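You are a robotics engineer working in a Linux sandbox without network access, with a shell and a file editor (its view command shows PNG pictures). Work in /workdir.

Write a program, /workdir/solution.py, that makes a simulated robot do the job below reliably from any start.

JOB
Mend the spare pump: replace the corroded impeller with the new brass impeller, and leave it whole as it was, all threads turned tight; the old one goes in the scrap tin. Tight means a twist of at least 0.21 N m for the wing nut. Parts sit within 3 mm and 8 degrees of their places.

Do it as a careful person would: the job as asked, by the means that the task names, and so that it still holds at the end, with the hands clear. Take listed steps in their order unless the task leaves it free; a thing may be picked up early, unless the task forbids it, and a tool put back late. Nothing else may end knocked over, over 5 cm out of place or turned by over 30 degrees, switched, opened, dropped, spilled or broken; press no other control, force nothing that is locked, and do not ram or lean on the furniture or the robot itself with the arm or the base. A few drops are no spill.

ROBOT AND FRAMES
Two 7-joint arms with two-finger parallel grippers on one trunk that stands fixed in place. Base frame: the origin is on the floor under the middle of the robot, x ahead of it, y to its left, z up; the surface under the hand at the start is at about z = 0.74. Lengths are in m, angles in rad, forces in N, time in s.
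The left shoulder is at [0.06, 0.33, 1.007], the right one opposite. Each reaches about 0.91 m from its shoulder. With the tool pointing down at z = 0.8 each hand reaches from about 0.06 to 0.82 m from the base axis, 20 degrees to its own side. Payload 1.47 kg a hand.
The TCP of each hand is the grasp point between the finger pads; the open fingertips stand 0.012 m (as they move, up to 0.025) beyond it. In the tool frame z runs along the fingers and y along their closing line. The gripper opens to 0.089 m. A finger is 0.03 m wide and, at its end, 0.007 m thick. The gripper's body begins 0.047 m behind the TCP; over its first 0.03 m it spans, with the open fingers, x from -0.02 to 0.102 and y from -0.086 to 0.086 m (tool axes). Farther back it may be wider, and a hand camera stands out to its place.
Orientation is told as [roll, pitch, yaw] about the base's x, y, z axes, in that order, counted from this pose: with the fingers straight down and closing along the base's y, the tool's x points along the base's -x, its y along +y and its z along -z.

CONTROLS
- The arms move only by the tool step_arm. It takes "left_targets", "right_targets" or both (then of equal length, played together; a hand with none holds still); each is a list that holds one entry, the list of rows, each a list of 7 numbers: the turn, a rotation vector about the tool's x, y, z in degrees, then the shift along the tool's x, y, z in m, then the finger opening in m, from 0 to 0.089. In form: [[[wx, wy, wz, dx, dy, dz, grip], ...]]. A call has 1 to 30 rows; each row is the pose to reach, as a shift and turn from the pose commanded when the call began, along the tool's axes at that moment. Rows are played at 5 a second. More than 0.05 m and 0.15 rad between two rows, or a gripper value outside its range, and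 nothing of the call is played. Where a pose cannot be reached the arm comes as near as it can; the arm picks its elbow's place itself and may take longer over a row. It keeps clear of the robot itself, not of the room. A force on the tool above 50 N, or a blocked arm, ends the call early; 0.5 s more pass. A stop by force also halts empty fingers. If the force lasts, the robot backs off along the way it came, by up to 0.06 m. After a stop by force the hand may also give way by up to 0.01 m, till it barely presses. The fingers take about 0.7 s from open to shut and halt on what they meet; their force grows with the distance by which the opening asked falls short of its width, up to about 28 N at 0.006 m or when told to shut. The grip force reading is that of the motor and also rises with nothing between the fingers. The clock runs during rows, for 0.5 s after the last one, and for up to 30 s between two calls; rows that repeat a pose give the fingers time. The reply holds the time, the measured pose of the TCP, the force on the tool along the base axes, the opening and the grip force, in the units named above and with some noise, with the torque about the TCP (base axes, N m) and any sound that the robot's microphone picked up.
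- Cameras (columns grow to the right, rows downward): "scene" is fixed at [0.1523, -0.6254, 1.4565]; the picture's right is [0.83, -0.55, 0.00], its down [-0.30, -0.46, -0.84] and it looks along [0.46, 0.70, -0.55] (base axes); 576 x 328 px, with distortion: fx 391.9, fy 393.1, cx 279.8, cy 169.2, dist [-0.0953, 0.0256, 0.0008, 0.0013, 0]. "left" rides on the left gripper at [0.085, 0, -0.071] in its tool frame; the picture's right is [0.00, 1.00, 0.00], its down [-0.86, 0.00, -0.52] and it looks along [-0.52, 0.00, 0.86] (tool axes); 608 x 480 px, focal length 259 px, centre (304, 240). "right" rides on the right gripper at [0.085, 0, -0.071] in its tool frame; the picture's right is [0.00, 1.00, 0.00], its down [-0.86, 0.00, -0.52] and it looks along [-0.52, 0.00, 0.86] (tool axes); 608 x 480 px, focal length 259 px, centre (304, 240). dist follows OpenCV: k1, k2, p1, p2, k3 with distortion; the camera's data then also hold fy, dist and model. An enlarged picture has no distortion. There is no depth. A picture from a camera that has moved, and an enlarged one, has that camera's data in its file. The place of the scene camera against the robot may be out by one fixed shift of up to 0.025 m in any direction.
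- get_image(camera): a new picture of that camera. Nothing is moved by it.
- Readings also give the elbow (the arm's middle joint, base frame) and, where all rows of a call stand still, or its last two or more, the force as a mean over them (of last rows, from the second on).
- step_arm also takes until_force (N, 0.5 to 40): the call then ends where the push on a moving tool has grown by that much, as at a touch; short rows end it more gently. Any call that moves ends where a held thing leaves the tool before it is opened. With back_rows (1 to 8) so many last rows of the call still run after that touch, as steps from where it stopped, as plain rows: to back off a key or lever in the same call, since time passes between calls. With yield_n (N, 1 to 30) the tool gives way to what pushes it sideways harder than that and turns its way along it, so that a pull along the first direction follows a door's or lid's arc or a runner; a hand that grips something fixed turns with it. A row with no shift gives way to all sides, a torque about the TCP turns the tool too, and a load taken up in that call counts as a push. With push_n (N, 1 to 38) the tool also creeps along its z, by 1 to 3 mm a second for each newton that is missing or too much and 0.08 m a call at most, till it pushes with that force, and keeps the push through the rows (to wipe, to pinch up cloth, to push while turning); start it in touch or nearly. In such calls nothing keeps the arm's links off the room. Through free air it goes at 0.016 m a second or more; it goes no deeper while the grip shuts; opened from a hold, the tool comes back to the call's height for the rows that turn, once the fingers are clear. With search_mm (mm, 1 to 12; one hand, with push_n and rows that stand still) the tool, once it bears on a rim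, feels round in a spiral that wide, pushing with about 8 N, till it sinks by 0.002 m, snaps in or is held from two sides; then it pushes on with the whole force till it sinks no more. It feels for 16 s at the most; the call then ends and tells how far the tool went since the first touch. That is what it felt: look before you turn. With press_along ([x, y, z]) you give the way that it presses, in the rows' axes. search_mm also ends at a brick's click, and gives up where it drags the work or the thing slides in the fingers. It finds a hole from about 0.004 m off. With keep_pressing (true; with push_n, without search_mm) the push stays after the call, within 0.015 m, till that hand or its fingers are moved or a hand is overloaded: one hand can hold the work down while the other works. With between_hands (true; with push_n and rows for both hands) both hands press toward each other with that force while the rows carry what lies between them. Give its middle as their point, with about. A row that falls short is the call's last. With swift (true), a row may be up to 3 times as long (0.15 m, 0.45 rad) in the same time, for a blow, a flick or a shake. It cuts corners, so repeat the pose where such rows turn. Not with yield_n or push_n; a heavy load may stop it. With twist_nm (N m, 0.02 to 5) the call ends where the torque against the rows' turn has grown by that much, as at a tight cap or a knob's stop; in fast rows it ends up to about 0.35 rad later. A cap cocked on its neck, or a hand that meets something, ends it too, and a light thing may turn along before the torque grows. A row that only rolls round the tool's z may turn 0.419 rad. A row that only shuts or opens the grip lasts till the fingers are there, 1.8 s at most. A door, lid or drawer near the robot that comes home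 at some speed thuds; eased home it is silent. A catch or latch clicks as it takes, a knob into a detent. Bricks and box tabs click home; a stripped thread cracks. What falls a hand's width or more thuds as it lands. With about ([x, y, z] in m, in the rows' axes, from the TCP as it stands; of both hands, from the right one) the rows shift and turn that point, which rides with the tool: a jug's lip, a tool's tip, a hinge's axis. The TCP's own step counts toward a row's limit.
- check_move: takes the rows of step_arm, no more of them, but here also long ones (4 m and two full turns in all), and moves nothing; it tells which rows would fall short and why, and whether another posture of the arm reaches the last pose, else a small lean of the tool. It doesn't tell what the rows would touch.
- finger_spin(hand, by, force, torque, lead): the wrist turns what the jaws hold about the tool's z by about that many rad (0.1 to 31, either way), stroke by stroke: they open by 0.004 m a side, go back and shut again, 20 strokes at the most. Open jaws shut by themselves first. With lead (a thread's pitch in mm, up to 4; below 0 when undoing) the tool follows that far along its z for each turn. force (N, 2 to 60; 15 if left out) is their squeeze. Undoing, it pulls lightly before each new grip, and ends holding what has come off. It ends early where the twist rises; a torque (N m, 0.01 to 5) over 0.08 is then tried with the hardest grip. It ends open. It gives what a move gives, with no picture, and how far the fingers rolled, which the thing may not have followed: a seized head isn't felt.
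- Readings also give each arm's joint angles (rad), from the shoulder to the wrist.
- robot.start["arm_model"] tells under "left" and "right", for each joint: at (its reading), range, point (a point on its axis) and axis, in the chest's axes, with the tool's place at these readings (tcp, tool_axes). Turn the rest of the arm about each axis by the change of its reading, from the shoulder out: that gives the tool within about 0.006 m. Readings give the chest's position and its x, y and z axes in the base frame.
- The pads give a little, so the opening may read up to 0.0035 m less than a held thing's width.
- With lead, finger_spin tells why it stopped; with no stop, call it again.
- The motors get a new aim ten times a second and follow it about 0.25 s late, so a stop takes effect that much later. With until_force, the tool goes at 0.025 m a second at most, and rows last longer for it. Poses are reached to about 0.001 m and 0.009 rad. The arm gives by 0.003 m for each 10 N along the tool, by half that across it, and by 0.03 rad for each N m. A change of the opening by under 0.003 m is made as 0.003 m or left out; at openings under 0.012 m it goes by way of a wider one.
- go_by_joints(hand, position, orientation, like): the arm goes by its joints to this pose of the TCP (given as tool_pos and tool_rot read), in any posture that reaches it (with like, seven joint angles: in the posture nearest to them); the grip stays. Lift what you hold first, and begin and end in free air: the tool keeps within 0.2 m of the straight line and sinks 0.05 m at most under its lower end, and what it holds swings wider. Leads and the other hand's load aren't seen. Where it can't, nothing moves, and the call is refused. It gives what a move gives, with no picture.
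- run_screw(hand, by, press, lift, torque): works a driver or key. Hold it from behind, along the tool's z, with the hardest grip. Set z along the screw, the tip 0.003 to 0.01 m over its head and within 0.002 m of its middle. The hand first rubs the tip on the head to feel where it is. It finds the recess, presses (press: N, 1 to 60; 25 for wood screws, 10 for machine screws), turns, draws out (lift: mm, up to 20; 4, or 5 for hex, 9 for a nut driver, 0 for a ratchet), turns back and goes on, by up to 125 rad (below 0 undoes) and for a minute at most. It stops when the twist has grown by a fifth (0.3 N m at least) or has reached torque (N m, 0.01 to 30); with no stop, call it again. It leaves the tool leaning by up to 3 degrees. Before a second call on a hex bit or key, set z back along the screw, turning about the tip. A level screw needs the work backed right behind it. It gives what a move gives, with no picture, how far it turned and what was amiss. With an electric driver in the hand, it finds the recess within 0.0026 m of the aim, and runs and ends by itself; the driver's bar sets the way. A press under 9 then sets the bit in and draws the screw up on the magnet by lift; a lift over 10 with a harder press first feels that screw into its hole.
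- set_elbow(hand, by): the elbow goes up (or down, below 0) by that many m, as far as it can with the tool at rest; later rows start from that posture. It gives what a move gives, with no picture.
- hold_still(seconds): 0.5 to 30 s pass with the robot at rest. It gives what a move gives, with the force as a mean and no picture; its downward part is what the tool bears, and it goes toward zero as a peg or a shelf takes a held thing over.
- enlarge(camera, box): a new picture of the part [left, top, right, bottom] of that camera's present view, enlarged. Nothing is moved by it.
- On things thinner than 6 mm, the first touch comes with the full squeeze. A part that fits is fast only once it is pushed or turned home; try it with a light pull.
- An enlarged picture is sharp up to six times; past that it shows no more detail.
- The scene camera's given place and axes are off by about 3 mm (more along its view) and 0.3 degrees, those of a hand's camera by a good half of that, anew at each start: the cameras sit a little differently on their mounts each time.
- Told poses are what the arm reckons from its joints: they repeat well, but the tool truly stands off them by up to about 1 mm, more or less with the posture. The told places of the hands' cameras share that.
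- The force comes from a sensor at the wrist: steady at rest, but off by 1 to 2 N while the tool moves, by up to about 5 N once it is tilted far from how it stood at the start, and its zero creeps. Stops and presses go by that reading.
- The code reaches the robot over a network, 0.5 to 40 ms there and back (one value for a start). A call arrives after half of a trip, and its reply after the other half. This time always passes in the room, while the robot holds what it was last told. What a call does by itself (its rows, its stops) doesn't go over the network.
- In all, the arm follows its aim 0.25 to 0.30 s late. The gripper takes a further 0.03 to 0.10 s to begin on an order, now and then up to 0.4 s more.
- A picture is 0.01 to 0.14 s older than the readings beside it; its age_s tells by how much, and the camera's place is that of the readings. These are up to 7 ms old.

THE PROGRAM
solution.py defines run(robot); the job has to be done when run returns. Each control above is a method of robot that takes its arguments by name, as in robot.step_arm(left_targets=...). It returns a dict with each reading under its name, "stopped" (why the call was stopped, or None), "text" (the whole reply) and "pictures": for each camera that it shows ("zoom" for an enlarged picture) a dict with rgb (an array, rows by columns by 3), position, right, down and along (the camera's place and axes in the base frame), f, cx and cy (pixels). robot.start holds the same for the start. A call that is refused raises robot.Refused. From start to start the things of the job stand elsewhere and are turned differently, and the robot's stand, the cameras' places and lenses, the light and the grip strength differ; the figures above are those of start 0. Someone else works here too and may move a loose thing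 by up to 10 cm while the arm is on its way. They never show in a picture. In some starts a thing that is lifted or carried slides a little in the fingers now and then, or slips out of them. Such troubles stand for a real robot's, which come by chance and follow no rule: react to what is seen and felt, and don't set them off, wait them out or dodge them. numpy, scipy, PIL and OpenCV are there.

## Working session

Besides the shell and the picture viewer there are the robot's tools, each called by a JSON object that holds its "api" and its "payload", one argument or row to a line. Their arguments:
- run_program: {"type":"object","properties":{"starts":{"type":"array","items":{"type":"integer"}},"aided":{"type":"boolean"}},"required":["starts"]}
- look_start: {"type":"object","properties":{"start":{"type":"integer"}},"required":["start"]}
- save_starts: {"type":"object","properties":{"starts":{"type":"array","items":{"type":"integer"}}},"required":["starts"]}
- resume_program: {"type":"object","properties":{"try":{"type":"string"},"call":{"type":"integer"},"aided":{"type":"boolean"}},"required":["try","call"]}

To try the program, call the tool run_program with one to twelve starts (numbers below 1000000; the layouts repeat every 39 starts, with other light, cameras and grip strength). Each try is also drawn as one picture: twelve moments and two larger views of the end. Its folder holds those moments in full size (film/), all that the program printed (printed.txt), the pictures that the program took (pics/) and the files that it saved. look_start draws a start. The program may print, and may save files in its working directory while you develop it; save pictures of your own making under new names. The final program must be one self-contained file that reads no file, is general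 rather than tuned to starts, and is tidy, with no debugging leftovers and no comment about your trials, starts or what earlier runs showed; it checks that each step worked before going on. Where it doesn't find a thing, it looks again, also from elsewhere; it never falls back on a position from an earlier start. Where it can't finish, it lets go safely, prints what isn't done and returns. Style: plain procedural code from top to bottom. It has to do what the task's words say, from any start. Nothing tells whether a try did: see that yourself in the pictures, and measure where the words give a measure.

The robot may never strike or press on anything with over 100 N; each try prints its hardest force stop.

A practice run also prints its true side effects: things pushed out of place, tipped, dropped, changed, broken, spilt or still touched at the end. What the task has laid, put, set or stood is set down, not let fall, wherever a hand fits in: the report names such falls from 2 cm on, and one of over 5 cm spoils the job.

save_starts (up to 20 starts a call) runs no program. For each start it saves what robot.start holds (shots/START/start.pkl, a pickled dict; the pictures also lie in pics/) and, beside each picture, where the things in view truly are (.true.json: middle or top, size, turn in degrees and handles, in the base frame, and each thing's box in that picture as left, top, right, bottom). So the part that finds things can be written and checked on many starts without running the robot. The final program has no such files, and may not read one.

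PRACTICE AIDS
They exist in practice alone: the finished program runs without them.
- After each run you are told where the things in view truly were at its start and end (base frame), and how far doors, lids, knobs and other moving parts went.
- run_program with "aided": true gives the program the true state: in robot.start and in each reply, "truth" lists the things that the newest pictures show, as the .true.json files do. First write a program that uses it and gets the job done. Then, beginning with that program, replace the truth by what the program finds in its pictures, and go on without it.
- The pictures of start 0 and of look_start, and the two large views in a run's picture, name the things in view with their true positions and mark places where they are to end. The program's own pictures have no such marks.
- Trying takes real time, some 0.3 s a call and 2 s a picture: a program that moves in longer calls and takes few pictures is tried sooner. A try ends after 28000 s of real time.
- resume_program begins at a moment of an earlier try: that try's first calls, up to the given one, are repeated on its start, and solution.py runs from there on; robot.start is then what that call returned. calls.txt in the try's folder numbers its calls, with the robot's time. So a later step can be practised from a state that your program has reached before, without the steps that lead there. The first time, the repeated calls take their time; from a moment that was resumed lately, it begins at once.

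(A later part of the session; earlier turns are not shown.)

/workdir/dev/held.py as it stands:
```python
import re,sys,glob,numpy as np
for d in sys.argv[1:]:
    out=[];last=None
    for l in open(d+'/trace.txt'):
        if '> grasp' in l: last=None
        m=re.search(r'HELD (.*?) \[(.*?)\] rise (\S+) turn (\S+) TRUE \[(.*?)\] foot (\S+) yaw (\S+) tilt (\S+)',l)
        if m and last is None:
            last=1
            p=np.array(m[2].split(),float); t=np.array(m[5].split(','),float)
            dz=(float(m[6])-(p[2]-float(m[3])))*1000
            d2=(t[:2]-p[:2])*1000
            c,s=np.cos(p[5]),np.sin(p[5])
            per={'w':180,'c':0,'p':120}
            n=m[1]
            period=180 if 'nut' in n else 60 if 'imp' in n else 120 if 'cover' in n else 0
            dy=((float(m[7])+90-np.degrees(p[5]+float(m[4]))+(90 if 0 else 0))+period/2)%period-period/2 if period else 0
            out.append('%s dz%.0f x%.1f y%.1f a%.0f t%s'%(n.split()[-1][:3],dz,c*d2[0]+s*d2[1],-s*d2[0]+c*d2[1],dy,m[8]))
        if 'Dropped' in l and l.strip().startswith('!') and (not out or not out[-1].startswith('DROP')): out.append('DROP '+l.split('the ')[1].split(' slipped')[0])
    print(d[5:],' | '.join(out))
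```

{"api": "run_program", "payload": {
  "starts": [6,31,37,23,2,11,16,4,8,9,10,15],
  "aided": true
}}

```text
start 6: the program ran to its end; ended at 526 s after 266 calls; force stops 0; side effects: none; picture: runs/021_start6/film.png
truly, at the start (base frame, m): brass impeller middle [0.469, 0.058, 0.754], turned 92.0 degrees; pump cover middle [0.668, 0.1, 0.886], turned -90.0 degrees; wing nut middle [0.618, 0.1, 0.884], turned -90.0 degrees; wing nut middle [0.711, 0.046, 0.884], turned -90.0 degrees; wing nut middle [0.711, 0.154, 0.884], turned -90.0 degrees; scrap tin top [0.589, -0.103, 0.744], turned -101.0 degrees; scrap tin middle [0.589, -0.103, 0.757], turned -101.0 degrees
truly, at the end (base frame, m): brass impeller middle [0.68, 0.1, 0.866], turned 89.0 degrees; pump cover middle [0.498, 0.239, 0.76], turned -90.0 degrees; shaft cap middle [0.459, 0.346, 0.748], turned -126.0 degrees; wing nut middle [0.398, 0.296, 0.75], turned 61.0 degrees; wing nut middle [0.432, 0.142, 0.75], turned 64.0 degrees; wing nut middle [0.386, 0.224, 0.75], turned 71.0 degrees; corroded impeller middle [0.589, -0.103, 0.758], turned -105.0 degrees; scrap tin top [0.589, -0.103, 0.744], turned -101.0 degrees
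it found no way there; nothing moved; trying again
it found no way there; nothing moved; trying again
it found no way there; nothing moved; trying again
it found no way there; nothing moved; trying again
it found no way there; nothing moved; trying again
it found no way there; nothing moved; giving up
Not done: fit the shaft cap; fit the cover; tighten the first wing nut; tighten the second wing nut; tighten the third wing nut

start 31: the program ran to its end; ended at 979 s after 488 calls; force stops 0; side effects: none; picture: runs/021_start31/film.png
truly, at the start (base frame, m): brass impeller middle [0.711, -0.075, 0.754], turned -98.0 degrees; pump cover middle [0.668, 0.1, 0.886], turned -90.0 degrees; shaft cap middle [0.68, 0.1, 0.888], turned -90.0 degrees; wing nut middle [0.618, 0.1, 0.884], turned -90.0 degrees; wing nut middle [0.711, 0.046, 0.884], turned -90.0 degrees; wing nut middle [0.711, 0.154, 0.884], turned -90.0 degrees; scrap tin top [0.64, -0.279, 0.744], turned -99.0 degrees
truly, at the end (base frame, m): pump cover middle [0.668, 0.099, 0.886], turned -90.0 degrees; shaft cap middle [0.68, 0.1, 0.888], turned -90.0 degrees; wing nut middle [0.618, 0.1, 0.884], turned 38.0 degrees; wing nut middle [0.711, 0.046, 0.884], turned 37.0 degrees; wing nut middle [0.711, 0.154, 0.884], turned 56.0 degrees; corroded impeller middle [0.641, -0.28, 0.758], turned -89.0 degrees; scrap tin middle [0.64, -0.279, 0.757], turned -99.0 degrees
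The pump is mended.

start 37: the program ran to its end; ended at 946 s after 479 calls; force stops 0; side effects: none; picture: runs/021_start37/film.png
truly, at the start (base frame, m): brass impeller middle [0.763, 0.244, 0.754], turned -165.0 degrees; pump cover middle [0.618, 0.25, 0.886], turned -90.0 degrees; shaft cap middle [0.63, 0.25, 0.888], turned -90.0 degrees; wing nut middle [0.568, 0.25, 0.884], turned -90.0 degrees; wing nut middle [0.661, 0.196, 0.884], turned -90.0 degrees; wing nut middle [0.661, 0.304, 0.884], turned -90.0 degrees; scrap tin top [0.699, -0.036, 0.744], turned -106.0 degrees
truly, at the end (base frame, m): pump cover middle [0.618, 0.25, 0.886], turned -90.0 degrees; shaft cap middle [0.63, 0.25, 0.888], turned -110.0 degrees; wing nut middle [0.568, 0.25, 0.884], turned 52.0 degrees; wing nut middle [0.661, 0.196, 0.884], turned 42.0 degrees; wing nut middle [0.661, 0.304, 0.884], turned 58.0 degrees; corroded impeller middle [0.7, -0.037, 0.758], turned -91.0 degrees; scrap tin top [0.699, -0.036, 0.744], turned -106.0 degrees
The pump is mended.

start 23: the program ran to its end; ended at 908 s after 461 calls; force stops 0; side effects: none; picture: runs/021_start23/film.png
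truly, at the start (base frame, m): brass impeller middle [0.752, 0.165, 0.754], turned -130.0 degrees; pump cover middle [0.618, 0.15, 0.886], turned -90.0 degrees; shaft cap middle [0.63, 0.15, 0.888], turned -90.0 degrees; wing nut middle [0.568, 0.15, 0.884], turned -90.0 degrees; wing nut middle [0.661, 0.096, 0.884], turned -90.0 degrees; wing nut middle [0.661, 0.204, 0.884], turned -90.0 degrees; scrap tin top [0.588, -0.063, 0.744], turned 128.0 degrees
truly, at the end (base frame, m): pump cover middle [0.619, 0.149, 0.886], turned -90.0 degrees; wing nut middle [0.568, 0.15, 0.884], turned 20.0 degrees; wing nut middle [0.661, 0.096, 0.884], turned 25.0 degrees; wing nut middle [0.661, 0.204, 0.884], turned 37.0 degrees; corroded impeller middle [0.589, -0.061, 0.758], turned -92.0 degrees; scrap tin top [0.588, -0.063, 0.744], turned 128.0 degrees
The pump is mended.

start 2: the program ran to its end; ended at 890 s after 442 calls; force stops 0; side effects: none; picture: runs/021_start2/film.png
truly, at the start (base frame, m): brass impeller middle [0.473, 0.235, 0.754], turned 75.0 degrees; pump cover middle [0.618, 0.2, 0.886], turned -90.0 degrees; wing nut middle [0.568, 0.2, 0.884], turned -90.0 degrees; wing nut middle [0.661, 0.146, 0.884], turned -90.0 degrees; wing nut middle [0.661, 0.254, 0.884], turned -90.0 degrees; scrap tin top [0.431, 0.055, 0.744], turned -71.0 degrees
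truly, at the end (base frame, m): brass impeller middle [0.63, 0.2, 0.866], turned 31.0 degrees; pump cover middle [0.618, 0.199, 0.886], turned -90.0 degrees; shaft cap middle [0.63, 0.2, 0.888], turned -161.0 degrees; wing nut middle [0.568, 0.2, 0.884], turned 34.0 degrees; wing nut middle [0.661, 0.146, 0.884], turned 40.0 degrees; wing nut middle [0.661, 0.254, 0.884], turned 48.0 degrees; corroded impeller middle [0.432, 0.05, 0.758], turned -91.0 degrees; scrap tin top [0.431, 0.055, 0.744], turned -71.0 degrees
The pump is mended.

start 11: the program ran to its end; ended at 897 s after 455 calls; force stops 0; side effects: none; picture: runs/021_start11/film.png
truly, at the start (base frame, m): brass impeller middle [0.566, 0.229, 0.754], turned -136.0 degrees; pump cover middle [0.668, 0.2, 0.886], turned -90.0 degrees; wing nut middle [0.618, 0.2, 0.884], turned -90.0 degrees; wing nut middle [0.711, 0.146, 0.884], turned -90.0 degrees; wing nut middle [0.711, 0.254, 0.884], turned -90.0 degrees; scrap tin top [0.605, -0.025, 0.744], turned 172.0 degrees; scrap tin middle [0.605, -0.025, 0.757], turned 172.0 degrees
truly, at the end (base frame, m): brass impeller middle [0.68, 0.2, 0.866], turned 150.0 degrees; pump cover middle [0.668, 0.199, 0.886], turned -90.0 degrees; shaft cap middle [0.68, 0.2, 0.888], turned -137.0 degrees; wing nut middle [0.618, 0.2, 0.884], turned 46.0 degrees; wing nut middle [0.711, 0.146, 0.884], turned 44.0 degrees; wing nut middle [0.711, 0.254, 0.884], turned 50.0 degrees; corroded impeller middle [0.605, -0.026, 0.758], turned -90.0 degrees; scrap tin top [0.605, -0.025, 0.744], turned 172.0 degrees
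The pump is mended.

start 16: the program ran to its end; ended at 284 s after 285 calls; force stops 0; side effects: none; picture: runs/021_start16/film.png
truly, at the start (base frame, m): brass impeller middle [0.498, 0.083, 0.754], turned -137.0 degrees; pump cover middle [0.668, 0.1, 0.886], turned -90.0 degrees; wing nut middle [0.618, 0.1, 0.884], turned -90.0 degrees; wing nut middle [0.711, 0.046, 0.884], turned -90.0 degrees; wing nut middle [0.711, 0.154, 0.884], turned -90.0 degrees; scrap tin top [0.689, -0.253, 0.744], turned -69.0 degrees
truly, at the end (base frame, m): brass impeller middle [0.498, 0.083, 0.754], turned -137.0 degrees; pump cover middle [0.668, 0.1, 0.886], turned -90.0 degrees; wing nut middle [0.618, 0.1, 0.884], turned -90.0 degrees; wing nut middle [0.769, 0.008, 0.747], turned 62.0 degrees; wing nut middle [0.711, 0.154, 0.884], turned -90.0 degrees; scrap tin top [0.689, -0.253, 0.744], turned -69.0 degrees
the first wing nut slipped out of the fingers; trying again
the first wing nut is nowhere to be seen; trying again
the first wing nut is nowhere to be seen; trying again
the first wing nut is nowhere to be seen; trying again
the first wing nut is nowhere to be seen; trying again
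the first wing nut is nowhere to be seen; giving up
Not done: take off the first wing nut; take off the second wing nut; take off the third wing nut; take off the cover; take off the shaft cap; put the corroded impeller in the tin; fit the brass impeller; fit the shaft cap; fit the cover; tighten the first wing nut; tighten the second wing nut; tighten the third wing nut

start 4: the program ran to its end; ended at 952 s after 467 calls; force stops 0; side effects: none; picture: runs/021_start4/film.png
truly, at the start (base frame, m): brass impeller middle [0.638, -0.045, 0.754], turned 29.0 degrees; pump cover middle [0.668, 0.15, 0.886], turned -90.0 degrees; shaft cap middle [0.68, 0.15, 0.888], turned -90.0 degrees; wing nut middle [0.618, 0.15, 0.884], turned -90.0 degrees; wing nut middle [0.711, 0.096, 0.884], turned -90.0 degrees; wing nut middle [0.711, 0.204, 0.884], turned -90.0 degrees; scrap tin top [0.606, -0.191, 0.744], turned -107.0 degrees
truly, at the end (base frame, m): brass impeller middle [0.68, 0.15, 0.866], turned 30.0 degrees; pump cover middle [0.668, 0.149, 0.886], turned -90.0 degrees; shaft cap middle [0.68, 0.15, 0.888], turned -135.0 degrees; wing nut middle [0.618, 0.15, 0.884], turned 26.0 degrees; wing nut middle [0.711, 0.096, 0.884], turned 29.0 degrees; wing nut middle [0.711, 0.204, 0.884], turned 42.0 degrees; corroded impeller middle [0.606, -0.191, 0.758], turned -91.0 degrees; scrap tin top [0.606, -0.191, 0.744], turned -107.0 degrees
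The pump is mended.

start 8: the program ran to its end; ended at 908 s after 447 calls; force stops 0; side effects: none; picture: runs/021_start8/film.png
truly, at the start (base frame, m): brass impeller middle [0.464, 0.236, 0.754], turned 56.0 degrees; pump cover middle [0.618, 0.2, 0.886], turned -90.0 degrees; shaft cap middle [0.63, 0.2, 0.888], turned -90.0 degrees; wing nut middle [0.568, 0.2, 0.884], turned -90.0 degrees; wing nut middle [0.661, 0.146, 0.884], turned -90.0 degrees; wing nut middle [0.661, 0.254, 0.884], turned -90.0 degrees; scrap tin top [0.617, -0.03, 0.744], turned -151.0 degrees
truly, at the end (base frame, m): brass impeller middle [0.63, 0.2, 0.866], turned 150.0 degrees; pump cover middle [0.617, 0.2, 0.886], turned -90.0 degrees; shaft cap middle [0.63, 0.2, 0.888], turned 175.0 degrees; wing nut middle [0.568, 0.2, 0.884], turned 39.0 degrees; wing nut middle [0.661, 0.146, 0.884], turned -144.0 degrees; wing nut middle [0.661, 0.254, 0.884], turned 51.0 degrees; corroded impeller middle [0.62, -0.035, 0.758], turned -90.0 degrees; scrap tin top [0.617, -0.03, 0.744], turned -151.0 degrees
The pump is mended.

start 9: the program ran to its end; ended at 933 s after 479 calls; force stops 0; side effects: none; picture: runs/021_start9/film.png
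truly, at the start (base frame, m): brass impeller middle [0.617, -0.002, 0.754], turned -3.0 degrees; pump cover middle [0.618, 0.15, 0.886], turned -90.0 degrees; shaft cap middle [0.63, 0.15, 0.888], turned -90.0 degrees; wing nut middle [0.568, 0.15, 0.884], turned -90.0 degrees; wing nut middle [0.661, 0.096, 0.884], turned -90.0 degrees; wing nut middle [0.661, 0.204, 0.884], turned -90.0 degrees; scrap tin top [0.57, -0.181, 0.744], turned -78.0 degrees; scrap tin middle [0.57, -0.181, 0.757], turned -78.0 degrees
truly, at the end (base frame, m): brass impeller middle [0.63, 0.149, 0.866], turned 150.0 degrees; pump cover middle [0.618, 0.15, 0.886], turned -90.0 degrees; shaft cap middle [0.63, 0.15, 0.888], turned -82.0 degrees; wing nut middle [0.568, 0.15, 0.884], turned 44.0 degrees; wing nut middle [0.661, 0.096, 0.884], turned 49.0 degrees; wing nut middle [0.661, 0.204, 0.884], turned 58.0 degrees; corroded impeller middle [0.571, -0.181, 0.758], turned -92.0 degrees; scrap tin top [0.57, -0.181, 0.744], turned -78.0 degrees; scrap tin middle [0.57, -0.181, 0.757], turned -78.0 degrees
the brass impeller is no longer where it was seen; trying again
The pump is mended.

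start 10: the program ran to its end; ended at 920 s after 463 calls; force stops 0; side effects: none; picture: runs/021_start10/film.png
truly, at the start (base frame, m): brass impeller middle [0.601, 0.016, 0.754], turned -139.0 degrees; pump cover middle [0.618, 0.2, 0.886], turned -90.0 degrees; shaft cap middle [0.63, 0.2, 0.888], turned -90.0 degrees; wing nut middle [0.568, 0.2, 0.884], turned -90.0 degrees; wing nut middle [0.661, 0.146, 0.884], turned -90.0 degrees; wing nut middle [0.661, 0.254, 0.884], turned -90.0 degrees; scrap tin top [0.574, -0.14, 0.744], turned -122.0 degrees
truly, at the end (base frame, m): pump cover middle [0.618, 0.2, 0.886], turned -90.0 degrees; shaft cap middle [0.63, 0.2, 0.888], turned -137.0 degrees; wing nut middle [0.568, 0.2, 0.884], turned 33.0 degrees; wing nut middle [0.661, 0.254, 0.884], turned 48.0 degrees; corroded impeller middle [0.57, -0.138, 0.758], turned -119.0 degrees; scrap tin top [0.574, -0.14, 0.744], turned -122.0 degrees
the shaft cap is no longer where it was seen; trying again
The pump is mended.

start 15: the program ran to its end; ended at 926 s after 481 calls; force stops 0; side effects: none; picture: runs/021_start15/film.png
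truly, at the start (base frame, m): brass impeller middle [0.492, -0.122, 0.754], turned 96.0 degrees; pump cover middle [0.618, 0.15, 0.886], turned -90.0 degrees; wing nut middle [0.568, 0.15, 0.884], turned -90.0 degrees; wing nut middle [0.661, 0.096, 0.884], turned -90.0 degrees; wing nut middle [0.661, 0.204, 0.884], turned -90.0 degrees; scrap tin top [0.689, -0.063, 0.744], turned -41.0 degrees
truly, at the end (base frame, m): brass impeller middle [0.63, 0.15, 0.866], turned 88.0 degrees; pump cover middle [0.618, 0.149, 0.886], turned -90.0 degrees; shaft cap middle [0.63, 0.15, 0.888], turned -104.0 degrees; wing nut middle [0.568, 0.15, 0.884], turned 42.0 degrees; wing nut middle [0.661, 0.096, 0.884], turned 39.0 degrees; wing nut middle [0.661, 0.204, 0.884], turned 46.0 degrees; corroded impeller middle [0.69, -0.063, 0.758], turned -86.0 degrees; scrap tin top [0.689, -0.063, 0.744], turned -41.0 degrees
the brass impeller has slid in the fingers; trying again
the brass impeller slipped out of the fingers; trying again
The pump is mended.
```

```bash
cd /workdir
s=6; n=$(grep -n -m1 'REFUSED' runs/021_start$s/trace.txt | cut -d: -f1); sed -n "$((n-8)),$((n+14))p" runs/021_start$s/trace.txt | cut -c1-230; echo; grep -c '> unfold' runs/021_start*/trace.txt | tr '\n' ' '; echo; s=16; n=$(grep -n -m1 'slipped' runs/021_start$s/trace.txt | cut -d: -f1); sed -n "$((n-6)),$((n+2))p" runs/021_start$s/trace.txt | cut -c1-200; s=15; n=$(grep -n -m1 'slipped' runs/021_start$s/trace.txt | cut -d: -f1); sed -n "$((n-6)),$((n+12))p" runs/021_start$s/trace.txt | cut -c1-200; for s in 9 10; do echo == $s; n=$(grep -n -m1 'no longer' runs/021_start$s/trace.txt | cut -d: -f1); sed -n "$((n-10)),$((n+24))p" runs/021_start$s/trace.txt | grep -v -E 'enlarge|! |carrier' |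 cut -c1-170; done
```

```text
     #238 t485 l n6 {'until_force': 25.0} p 0.4583 0.3474 0.7569 l 0.002 -0.000 y 3.128 F -0.4 -0.4 -0.6 Mz -0.01 w 0.0180 q 1.8 -1.9 0.49 
    < lift True
   > fetch shaft cap
  > insert [0.6798 0.0995 0.7392 -1.0515] (2.2341) 0.1415 0.1520 8.0000
   #239 t486 l n6  p 0.4582 0.3472 0.9494 l 0.002 -0.002 y 3.128 F -0.1 -0.7 -0.4 Mz -0.02 w 0.0180 q 1.2 -1.1 0.39 
   #240 t489 l n10  p 0.6800 0.1002 0.9489 l 0.002 -0.003 y 2.234 F 0.0 -0.6 -0.6 Mz -0.01 w 0.0180 q 3.0 -2.1 -0.25 
   #241 t491 l n7  p 0.5693 0.2228 1.0991 l 0.000 -0.000 y 2.679 F -0.1 -0.3 -0.6 Mz 0.00 w 0.0180 q 2.4 -1.8 0.02 
   > unfold left [0.6798 0.0995 1.0992 -0.0585 -0.1575 2.2341] (0.0000,0.5000,0.0000,1.2000,0.0000,1.8000)
    #242 REFUSED go_by_joints it found no way there; nothing moved
    ! unfold Refused it found no way there; nothing moved
   ! insert Refused it found no way there; nothing moved
  ! fit_cap Refused it found no way there; nothing moved
 > fit_cap shaft cap
  > fetch shaft cap
  > insert [0.6798 0.0995 0.7392 -1.0515] (2.5134) 0.1415 0.1520 8.0000
   #243 t493 l n7  p 0.6805 0.1002 0.9495 l 0.002 -0.004 y 2.513 F -0.2 -0.2 -0.2 Mz 0.00 w 0.0180 q 3.0 -2.1 0.03 
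   #244 t495 l n5  p 0.6244 0.1614 1.0990 l -0.002 0.001 y 2.599 F -0.5 -1.0 -0.3 Mz 0.00 w 0.0180 q 2.9 -2.0 0.02 
   > unfold left [0.6798 0.0995 1.0992 -0.0585 -0.1575 2.5134] (0.0000,0.5000,0.0000,1.2000,0.0000,1.8000)
    #245 REFUSED go_by_joints it found no way there; nothing moved
    ! unfold Refused it found no way there; nothing moved
   ! insert Refused it found no way there; nothing moved
  ! fit_cap Refused it found no way there; nothing moved
 > fit_cap shaft cap

runs/021_start10/trace.txt:2 runs/021_start11/trace.txt:2 runs/021_start15/trace.txt:2 runs/021_start16/trace.txt:3 runs/021_start2/trace.txt:2 runs/021_start23/trace.txt:2 runs/021_start31/trace.txt:2 runs/021_start37/trace.txt:2 runs/021_start4/trace.txt:3 runs/021_start6/trace.txt:8 runs/021_start8/trace.txt:3 runs/021_start9/trace.txt:2 
   #49 t113 l n11  p 0.7115 0.0465 0.8914 l -0.017 -0.035 y 1.110 F 0.6 0.0 0.2 Mz -0.01 w 0.0039 q 0.5 -0.1 -1.66 
   #50 t115 l n8  p 0.7116 0.0467 0.8920 l -0.010 -0.040 y -2.033 F 0.0 0.4 -5.5 Mz -0.02 w 0.0039 q 0.6 -0.6 1.37 
   #51 t119 l n11  p 0.7114 0.0464 0.8920 l -0.015 -0.034 y 7.389 F -0.7 0.5 -0.3 Mz -0.03 w 0.0039 q 0.4 -0.1 -1.65 
   #52 t121 l n8  p 0.7109 0.0468 0.8953 l -0.019 -0.038 y -2.030 F 0.0 0.6 0.0 Mz 0.00 w 0.0039 q 0.6 -0.5 1.39 
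   > lift left first wing nut (0.0000,0.0000) 8.0000
    #53 t124 l n16 {'until_force': 8.0} p 0.7115 0.0459 0.9232 l -0.028 -0.068 y 4.250 F 0.3 0.2 -0.2 Mz -0.01 w 0.0000 q 0.6 -0.5 1.39 STOP 10: the held thing left the tool; the commanded pose is hea
    ! lift Dropped the first wing nut slipped out of the fingers
   ! unscrew Dropped the first wing nut slipped out of the fingers
  ! take_off Dropped the first wing nut slipped out of the fingers
     #253 enlarge {'camera': 'left', 'box': [191, 169, 416, 346]}
     fit [0.4493 -0.0009 0.7399 -0.0288] score 0.36 TRUE [0.449, -0.001, 0.754] foot 0.740 yaw 90 tilt 0
     #254 t494 l n9 {'until_force': 4.0} p 0.4487 -0.0014 0.7517 l -0.004 -0.004 y 3.145 F 0.2 0.1 0.3 Mz 0.01 w 0.0360 q 0.9 -0.2 0.59 
     #255 t495 l n1  p 0.4486 -0.0012 0.7519 l 0.007 -0.003 y 3.145 F 0.4 0.2 0.3 Mz 0.02 w 0.0196 q 1.0 -0.2 0.60 
    > lift left brass impeller (0.0000,0.0000) 25.0000
     #256 t497 l n6 {'until_force': 25.0} p 0.4492 -0.0013 0.7674 l 0.005 -0.004 y 3.145 F 0.4 -0.4 1.1 Mz 0.01 w 0.0000 q 1.0 -0.3 0.61 STOP 6: the held thing left the tool; the commanded pose is 
     ! lift Dropped the brass impeller slipped out of the fingers
    ! take Dropped the brass impeller slipped out of the fingers
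   ! fetch Dropped the brass impeller slipped out of the fingers
  ! fit_impeller Dropped the brass impeller slipped out of the fingers
 > fit_impeller brass impeller
  > choose_berth brass impeller [0.4500 0.0000]
   #257 t499 l n7  p 0.4549 0.0004 1.0402 l 0.000 -0.000 y 3.145 F 0.8 0.1 0.6 Mz 0.00 w 0.0000 q 0.9 -0.3 0.68 
   #258 get_image {'camera': 'left'}
  > fetch brass impeller
   > find left brass impeller
    #259 t500 l n3  p 0.3759 -0.0009 0.9509 l 0.000 -0.000 y 3.145 F 0.4 0.4 -0.2 Mz 0.00 w 0.0000 q 1.0 -0.2 0.82 
    #260 enlarge {'camera': 'left', 'box': [234, 40, 375, 151]}
    fit [0.4492 -0.0011 0.7399 -0.0073] score 0.45 TRUE [0.449, -0.001, 0.754] foot 0.740 yaw 90 tilt 0
== 9
   > take left brass impeller (0.0000,0.0000)
    > grasp left brass impeller [0.6170 -0.0025 0.7517 -0.0000 -0.0000 2.5681]
     #230 t467 l n5  p 0.6160 -0.0027 0.9500 l -0.001 0.003 y 2.564 F -0.2 0.3 -0.2 Mz 0.01 w 0.0359 q 0.9 -0.6 -0.22 
     #231 t469 l n6  p 0.6153 -0.0033 0.7773 l -0.001 0.004 y 2.564 F -0.2 0.3 -0.2 Mz 0.01 w 0.0359 q 0.9 -0.5 -0.28 
     #232 t470 l n3  p 0.6176 -0.0016 0.7775 l 0.001 -0.003 y 2.571 F 0.1 0.4 -0.6 Mz 0.01 w 0.0359 q 0.9 -0.5 -0.28 
     #233 t471 l n3  p 0.6172 -0.0023 0.7775 l -0.001 -0.002 y 2.569 F -0.4 0.2 -0.4 Mz 0.02 w 0.0359 q 0.9 -0.5 -0.28 
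     fit [0.6219 -0.0093 0.7397 0.6826] score 0.04 TRUE [0.555, 0.004, 0.754] foot 0.740 yaw 3 tilt 0
 > fit_impeller brass impeller
  > choose_berth brass impeller [0.4500 0.0000]
   #235 t473 l n4  p 0.6171 -0.0025 0.9491 l -0.001 -0.002 y 2.569 F -0.1 0.2 -0.3 Mz 0.01 w 0.0359 q 0.9 -0.6 -0.21 
   #236 t475 l n4  p 0.4546 -0.0027 1.0392 l -0.002 -0.003 y 2.569 F -0.1 0.4 0.0 Mz 0.01 w 0.0000 q 1.3 -0.7 0.06 
   #237 get_image {'camera': 'left'}
  > fetch brass impeller
   > find left brass impeller
    #238 t477 l n3  p 0.5549 0.0371 0.9501 l -0.001 -0.002 y 2.569 F -0.1 0.1 -0.6 Mz 0.00 w 0.0000 q 1.1 -0.7 -0.22 
    fit [0.6260 -0.0106 0.7397 0.6060] score 0.01 TRUE [0.555, 0.004, 0.754] foot 0.740 yaw 3 tilt 0
    > search left brass impeller
     #240 get_image {'camera': 'left'}
     fit [0.5544 0.0037 0.7397 0.5509] score 0.45 TRUE [0.555, 0.004, 0.754] foot 0.740 yaw 3 tilt 0
    < search [0.5544 0.0037 0.7397 0.5509]
    #242 t479 l n2  p 0.4937 0.0433 0.9497 l -0.001 -0.002 y 2.569 F -0.2 0.5 -0.2 Mz 0.01 w 0.0000 q 1.2 -0.7 -0.09 
    fit [0.5542 0.0035 0.7397 0.5619] score 0.44 TRUE [0.555, 0.004, 0.754] foot 0.740 yaw 3 tilt 0
   < find [0.5542 0.0035 0.7397 0.5619]
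== 10
    fit [0.4086 0.2341 0.7396 -1.0505] score 0.61 TRUE [0.408, 0.234, 0.748] foot 0.740 yaw -91 tilt 0
   < find [0.4086 0.2341 0.7396 -1.0505]
   > take left shaft cap (0.0000,0.0000)
    > grasp left shaft cap [0.4086 0.2341 0.7426 0.0000 -0.0000 3.1493]
     #233 t475 l n2  p 0.4085 0.2338 0.9493 l 0.003 -0.002 y 3.147 F 0.3 0.4 -0.2 Mz 0.00 w 0.0320 q 0.4 -0.1 0.31 
     #234 t476 l n6  p 0.4081 0.2348 0.7653 l 0.003 -0.002 y 3.147 F 0.3 0.7 0.1 Mz 0.00 w 0.0320 q 0.4 -0.1 0.28 
     fit [0.4045 0.2260 0.7396 -1.0505] score 0.07 TRUE [0.361, 0.299, 0.748] foot 0.740 yaw -93 tilt 0
 > fit_cap shaft cap
  > fetch shaft cap
   > find left shaft cap
    #236 t479 l n4  p 0.4094 0.2338 0.9496 l 0.003 -0.002 y 3.147 F 0.3 0.8 0.0 Mz 0.01 w 0.0320 q 0.4 -0.1 0.30 
    #237 t480 l n2  p 0.3270 0.2336 0.9496 l 0.003 -0.005 y 3.146 F -0.2 0.6 0.5 Mz -0.01 w 0.0000 q 0.4 -0.0 0.39 
    fit [0.4086 0.2340 0.7396 -1.0505] score 0.02 TRUE [0.361, 0.299, 0.748] foot 0.740 yaw -93 tilt 0
    > search left shaft cap
     #239 get_image {'camera': 'left'}
     fit [0.4361 0.3026 0.7396 -1.0505] score 0.09 TRUE [0.361, 0.299, 0.748] foot 0.740 yaw -93 tilt 0
     fit [0.4213 0.3239 0.7396 -1.0505] score 0.08 TRUE [0.361, 0.299, 0.748] foot 0.740 yaw -93 tilt 0
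     fit [0.3604 0.2993 0.7396 -1.0505] score 0.48 TRUE [0.361, 0.299, 0.748] foot 0.740 yaw -93 tilt 0
    < search [0.3604 0.2993 0.7396 -1.0505]
    #243 t481 l n2  p 0.2794 0.2989 0.9487 l 0.000 -0.004 y 3.147 F 0.0 0.9 -0.3 Mz -0.01 w 0.0000 q 0.3 -0.1 0.27 
    fit [0.3599 0.3007 0.7396 -1.0505] score 0.54 TRUE [0.361, 0.299, 0.748] foot 0.740 yaw -93 tilt 0
   < find [0.3599 0.3007 0.7396 -1.0505]
```

```bash
cd /workdir && python3 dev/held.py runs/021_start* | sed -E 's/ x[-0-9.]+ y[-0-9.]+//g; s/ a-?(89|90|0|1|59|60) / /g; s/ t[01]//g'
```

```text
021_start10 nut dz1 | nut dz-0 | nut dz1 | cov dz1 | cap dz1 | imp dz1 | imp dz0 | cap dz1 | cov dz-1 | nut dz-1 t2 | nut dz0 | nut dz1
021_start11 nut dz1 | nut dz1 | nut dz1 | cov dz0 | cap dz1 | imp dz0 | imp dz1 | imp dz2 | cap dz0 | cov dz-0 | nut dz0 | nut dz1 | nut dz1
021_start15 nut dz1 | nut dz-1 | nut dz1 | cov dz1 | cap dz1 | imp dz1 | imp dz-0 | imp dz-3 | DROP brass impeller | imp dz0 a-2 | cap dz0 | cov dz0 | nut dz-1 | nut dz-0 | nut dz1
021_start16 DROP first wing nut
021_start2 nut dz2 | nut dz1 | nut dz2 | cov dz1 | cap dz2 | imp dz2 | imp dz2 | cap dz3 | cov dz1 | nut dz3 | nut dz3 | nut dz1
021_start23 nut dz0 | nut dz1 | nut dz-0 | cov dz1 | cap dz1 | imp dz0 | imp dz-1 a-8 | imp dz1 | cap dz1 | cov dz0 | nut dz1 | nut dz1 | nut dz1
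021_start31 nut dz1 | nut dz1 | nut dz-1 | cov dz1 | cap dz2 | imp dz1 | imp dz-1 | imp dz-0 | imp dz-1 | cap dz-1 | cov dz-1 | nut dz-1 | nut dz-1 | nut dz-0 t2
021_start37 nut dz1 | nut dz1 | nut dz1 | cov dz0 | cap dz1 | imp dz-6 | imp dz1 | imp dz0 | imp dz1 | cap dz2 | cov dz1 | nut dz0 | nut dz2 | nut dz1
021_start4 nut dz0 | nut dz-0 | nut dz0 | cov dz1 | cap dz1 | imp dz-0 | imp dz-1 | imp dz-0 | cap dz-1 | cov dz-1 | nut dz-1 | nut dz-1 | nut dz-0
021_start6 nut dz-0 | nut dz1 | nut dz1 | cov dz2 | cap dz1 | imp dz1 | imp dz0 | cap dz1
021_start8 nut dz1 | nut dz1 | nut dz1 | cov dz0 | cap dz2 | imp dz1 | imp dz2 | cap dz1 | cov dz0 | nut dz1 | nut dz-0 t2 | nut dz1
021_start9 nut dz1 | nut dz0 | nut dz1 | cov dz-0 | cap dz2 | imp dz1 | imp dz-0 | imp dz-0 | cap dz0 | cov dz1 | nut dz1 | nut dz1 | nut dz0
```

```bash
cd /workdir && ls dev && cat dev/build.sh && cat dev/p1.py
```

```text
a.png
build.sh
c1.py
c2.py
e1.py
e2.py
e3.py
e4.py
e5.py
e6.py
e7.py
e8.py
held.py
heldfit.py
lib.py
mk.sh
mont.py
ortho.py
p1.py
p2.py
p2a.py
p3.py
p4.py
plan.py
scene0.png
scene1.png
scene2.png
shim.py
show.sh
tab.py
trace.py
vt.py
x.py
x1.py
#!/bin/sh
# build.sh [extra files] -> solution.py
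cd /workdir; cat dev/p1.py dev/p2.py dev/p3.py dev/p4.py "$@" > solution.py; python3 -m py_compile solution.py && wc -l solution.py
"""Mend the spare pump: swap the corroded impeller for the brass one and close the pump again.

A hand's pose is written as six numbers: the point between the shut fingertips (x, y, z), the
lean of the tool away from the vertical (a rotation vector's x and y) and its unwrapped yaw.
"""
from types import SimpleNamespace

import cv2
import numpy as np
from scipy.spatial.transform import Rotation

# The robot.
HANDS = ("left", "right")
OTHER = {"left": "right", "right": "left"}
UP = np.array([0.0, 0.0, 1.0])
TOOL_DOWN = np.diag([-1.0, 1.0, -1.0])
TIP = 0.025                              # shut fingertips beyond the TCP
CAMERA = np.array([0.085, 0.0, -0.096])  # a hand's camera from its fingertips, tool axes
WRIST_BACK, WRIST_SIDE = 0.272, 0.076    # the wrist's centre from the fingertips
STRETCH = 0.643                          # longest usable span from shoulder to wrist
ROLL = 2.7                               # usable turn of the wrist either side of its middle
SWING = 2.4                              # usable turn of the shoulder's first joint
ROUND = np.radians(np.arange(0, 360, 15))
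CRUISE = 0.21                            # fingertips' height over the table when travelling
ALOFT = 0.36                             # and when the arm changes its posture

W = SimpleNamespace()                    # all that the robot knows about itself and the room


class Trouble(Exception):
    """A step did not work."""


class Dropped(Trouble):
    """The held part has left the fingers."""


# ---------------------------------------------------------------- geometry

def heading(angle):
    return np.array([np.cos(angle), np.sin(angle), 0.0])


def bearing(vector):
    return np.arctan2(vector[1], vector[0])


def wrap(angle, period=2 * np.pi):
    return (angle + period / 2) % period - period / 2


def apart(a, b):
    return float(np.hypot(a[0] - b[0], a[1] - b[1]))


def about_z(angle):
    return Rotation.from_rotvec(angle * UP).as_matrix()


def axes(pose):
    return Rotation.from_rotvec([pose[3], pose[4], 0.0]).as_matrix() @ about_z(pose[5]) @ TOOL_DOWN


def pose_at(point, height, yaw, pitch=0.0):
    """A pose at a height over the table; pitch turns the fingers toward the camera's side."""
    return np.array([point[0], point[1], W.table + height,
                     -pitch * np.sin(yaw), pitch * np.cos(yaw), yaw])


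def raised(pose, by):
    return pose + [0.0, 0.0, by, 0.0, 0.0, 0.0]


def turned(pose, by):
    return pose + [0.0, 0.0, 0.0, 0.0, 0.0, by]


def stretch(hand, pose):
    along = axes(pose)[:, 2]
    span = pose[:3] - WRIST_BACK * along - W.shoulder[hand]
    return np.hypot(span @ along, np.linalg.norm(np.cross(span, along)) - WRIST_SIDE)


def within_reach(hand, pose, limit=STRETCH):
    """The pose, leaned outward by as little as the arm needs to get there."""
    pose = np.array(pose)
    outward = heading(bearing(pose[:3] - W.shoulder[hand]) - np.pi / 2)[:2]
    for _ in range(250):
        if stretch(hand, pose) <= limit:
            break
        pose[3:5] += 0.004 * outward
    return pose


def easy_yaw(hand, point):
    """The yaw at which the wrist, over this point, is in the middle of its range."""
    now = measured(hand)
    roll = W.reply[hand + "_joint angles"][6] * W.roll_sense[hand]
    swing = bearing(point[:2] - W.shoulder[hand][:2]) - bearing(now[:3] - W.shoulder[hand])
    return now[5] - roll + swing


# ---------------------------------------------------------------- readings and moves

def measured(hand):
    tool = Rotation.from_euler("xyz", W.reply[hand + "_tool_rot"]).as_matrix() @ TOOL_DOWN
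    axis = np.cross(-UP, tool[:, 2])
    lean = axis / np.sinc(np.arctan2(np.linalg.norm(axis), -tool[2, 2]) / np.pi)
    yaw = bearing((Rotation.from_rotvec(-lean).as_matrix() @ tool @ TOOL_DOWN)[:, 0])
    near = W.aim[hand][5]
    return np.r_[W.reply[hand + "_tool_pos"] + TIP * tool[:, 2], lean[:2], near + wrap(yaw - near)]


def height(hand):
    return measured(hand)[2] - W.table


def width(hand):
    return W.reply[hand + "_grip_width"]


def push(hand):
    return W.reply[hand + "_force"][2]


def twist(hand):
    return W.reply[hand + "_moment"][2]


def play(hand, poses, grips=None, **options):
    """One step_arm call through these poses. Returns why it stopped early, or None."""
    grips = grips or [W.grip[hand]] * len(poses)
    start = W.aim[hand]
    tool = axes(start)
    rows = []
    for pose, grip in zip(poses, grips):
        goal = axes(pose)
        turn = Rotation.from_matrix(tool.T @ goal).as_rotvec()
        if turn[2] * (pose[5] - start[5]) > np.pi:
            turn *= 1 - 2 * np.pi / np.linalg.norm(turn)
        shift = tool.T @ (pose[:3] - TIP * goal[:, 2] - start[:3] + TIP * tool[:, 2])
        rows.append([float(v) for v in (*np.degrees(turn), *shift, grip)])
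    W.reply = W.robot.step_arm(**{hand + "_targets": [rows]}, **options)
    W.grip[hand] = grips[-1]
    stopped = W.reply["stopped"]
    W.aim[hand] = (start + poses[-1]) / 2 if stopped else np.array(poses[-1])
    if stopped and "on the row's line" in stopped:
        way = poses[-1] - start
        W.aim[hand] = start + way * ((measured(hand) - start)[:3] @ way[:3]) / (way[:3] @ way[:3] + 1e-12)
    elif stopped or "push_n" in options:
        W.aim[hand] = measured(hand)
    if W.held[hand] and (width(hand) < 0.002 or "left the tool" in (stopped or "")):
        lost, W.held[hand] = W.held[hand].name, None
        W.place[lost] = np.r_[measured(hand)[:2], W.table, W.place[lost][3]]
        W.astray.add(lost)
        raise Dropped(f"the {lost} slipped out of the fingers")
    return stopped


def between(a, b, step):
    """Evenly spaced poses from a (left out) to b."""
    angle = np.linalg.norm(b[3:5] - a[3:5]) + abs(b[5] - a[5])
    length = np.linalg.norm(b[:3] - a[:3]) + TIP * np.linalg.norm(b[3:5] - a[3:5])
    count = int(max(1, np.ceil(length / step), np.ceil(angle / 0.14)))
    return [a + (b - a) * k / count for k in range(1, count + 1)]


def move(hand, pose, grip=None, rest=0):
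    """Go through free air along a straight line; rest is a number of rows to stand still for."""
    poses = between(W.aim[hand], pose, 0.035 if W.held[hand] else 0.048) + [pose] * rest
    if grip is not None:
        W.grip[hand] = grip
    while poses:
        count = min(len(poses), 30)
        while abs(poses[count - 1][5] - W.aim[hand][5]) > 3.0:
            count -= 1
        stopped = play(hand, poses[:count])
        if stopped:
            raise Trouble(f"the {hand} arm was stopped on its way: {stopped}")
        poses = poses[count:]


def settle(hand, pose, tolerance):
    """Correct the last millimetres in free air, by the arm's own reading."""
    for _ in range(3):
        error = measured(hand) - pose
        if np.linalg.norm(error[:3]) < tolerance and np.linalg.norm(error[3:]) < 4 * tolerance + 0.009:
            return
        W.aim[hand] = W.aim[hand] + error * (1.0 if np.linalg.norm(error[:3]) > 0.0015 else 0.5)
        move(hand, pose, rest=2)
    if np.linalg.norm(measured(hand)[:3] - pose[:3]) > 0.005:
        raise Trouble(f"the {hand} arm did not get to its pose")


def at_least(hand, pose, level):
    """The pose, raised if need be to this height over the table."""
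    return within_reach(hand, raised(pose, max(0.0, W.table + level - pose[2])))


def travel(hand, pose, grip=None, exact=False):
    """Up to the cruising height, across, and down to the pose."""
    start = W.aim[hand]
    if apart(start, pose) > 0.015 or np.linalg.norm(pose[3:] - start[3:]) > 0.1:
        if start[2] < W.table + CRUISE - 0.001:
            move(hand, at_least(hand, start, CRUISE))
        above = at_least(hand, pose, CRUISE)
        move(hand, above, grip=grip)
        joints = W.reply[hand + "_joint angles"]
        if abs(joints[0]) > SWING:
            move(hand, at_least(hand, (start + pose) / 2, ALOFT))
            unfold(hand, at_least(hand, pose, ALOFT), [0.0, 0.5, 0.0, 1.2, 0.0, 1.8, float(joints[6])])
            move(hand, above)
        settle(hand, above, 0.004)
    if exact or grip not in (None, W.grip[hand]) or not np.allclose(pose, W.aim[hand], atol=0.0005):
        move(hand, pose, grip=grip, rest=2 if exact else 1)
        settle(hand, pose, 0.001 if exact else 0.004)


def set_grip(hand, opening):
    play(hand, [W.aim[hand]], [opening])


def feel(hand, goal, force=4.0, step=0.002):
    """Go slowly to a pose. True if something resisted with that force on the way."""
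    step = max(step, np.linalg.norm(goal[:3] - W.aim[hand][:3]) / 25)
    return bool(play(hand, between(W.aim[hand], goal, step), until_force=force))


def over(hand, rise):
    """The pose that lies this much over the present one."""
    return within_reach(hand, raised(W.aim[hand], rise))


def unfold(hand, pose, like):
    """Go to a pose by the joints, into a posture that leaves them room all over the table."""
    tool = axes(pose)
    W.reply = W.robot.go_by_joints(hand=hand, position=(pose[:3] - TIP * tool[:, 2]).tolist(), like=like,
                                   orientation=Rotation.from_matrix(tool @ TOOL_DOWN).as_euler("xyz").tolist())
    W.aim[hand] = pose


def rest_pose(hand):
    point = W.shoulder[hand] + [0.30, 0.05 * np.sign(W.shoulder[hand][1]), 0.0]
    return pose_at(point, 0.32, np.pi)


def retire(hand):
    """Take a hand up and to its own side, out of the other's way."""
    pose = rest_pose(hand)
    if apart(W.aim[hand], pose) > 0.02:
        easy = easy_yaw(hand, pose)
        travel(hand, np.r_[pose[:5], easy + wrap(pose[5] - easy)])


def wake(robot):
    W.robot, W.reply = robot, robot.start
    W.table = 0.74
    W.aim = {hand: np.zeros(6) for hand in HANDS}
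    W.aim = {hand: measured(hand) for hand in HANDS}
    W.grip = {hand: 0.089 for hand in HANDS}
    W.held = {hand: None for hand in HANDS}
    W.camera_shift = {hand: np.zeros(3) for hand in HANDS}
    W.place, W.berth, W.seat, W.clutter = {}, {}, {}, np.zeros((0, 3))
    W.free_push = W.free_twist = 0.0
    W.astray, W.blocked = set(), []
    W.shoulder, W.roll_sense, W.view = {}, {}, {}
    for hand in HANDS:
        picture = robot.start["pictures"][hand]
        W.view[hand] = SimpleNamespace(f=picture["f"], centre=np.array([picture["cx"], picture["cy"]]),
                                       size=np.array(picture["rgb"].shape[1::-1]))
        model = robot.start["arm_model"][hand]
        W.shoulder[hand] = robot.start["chest position"] + np.array(model["point"][0])
        W.roll_sense[hand] = -np.sign(np.dot(model["axis"][6], np.array(model["tool_axes"])[:, 2]))
```

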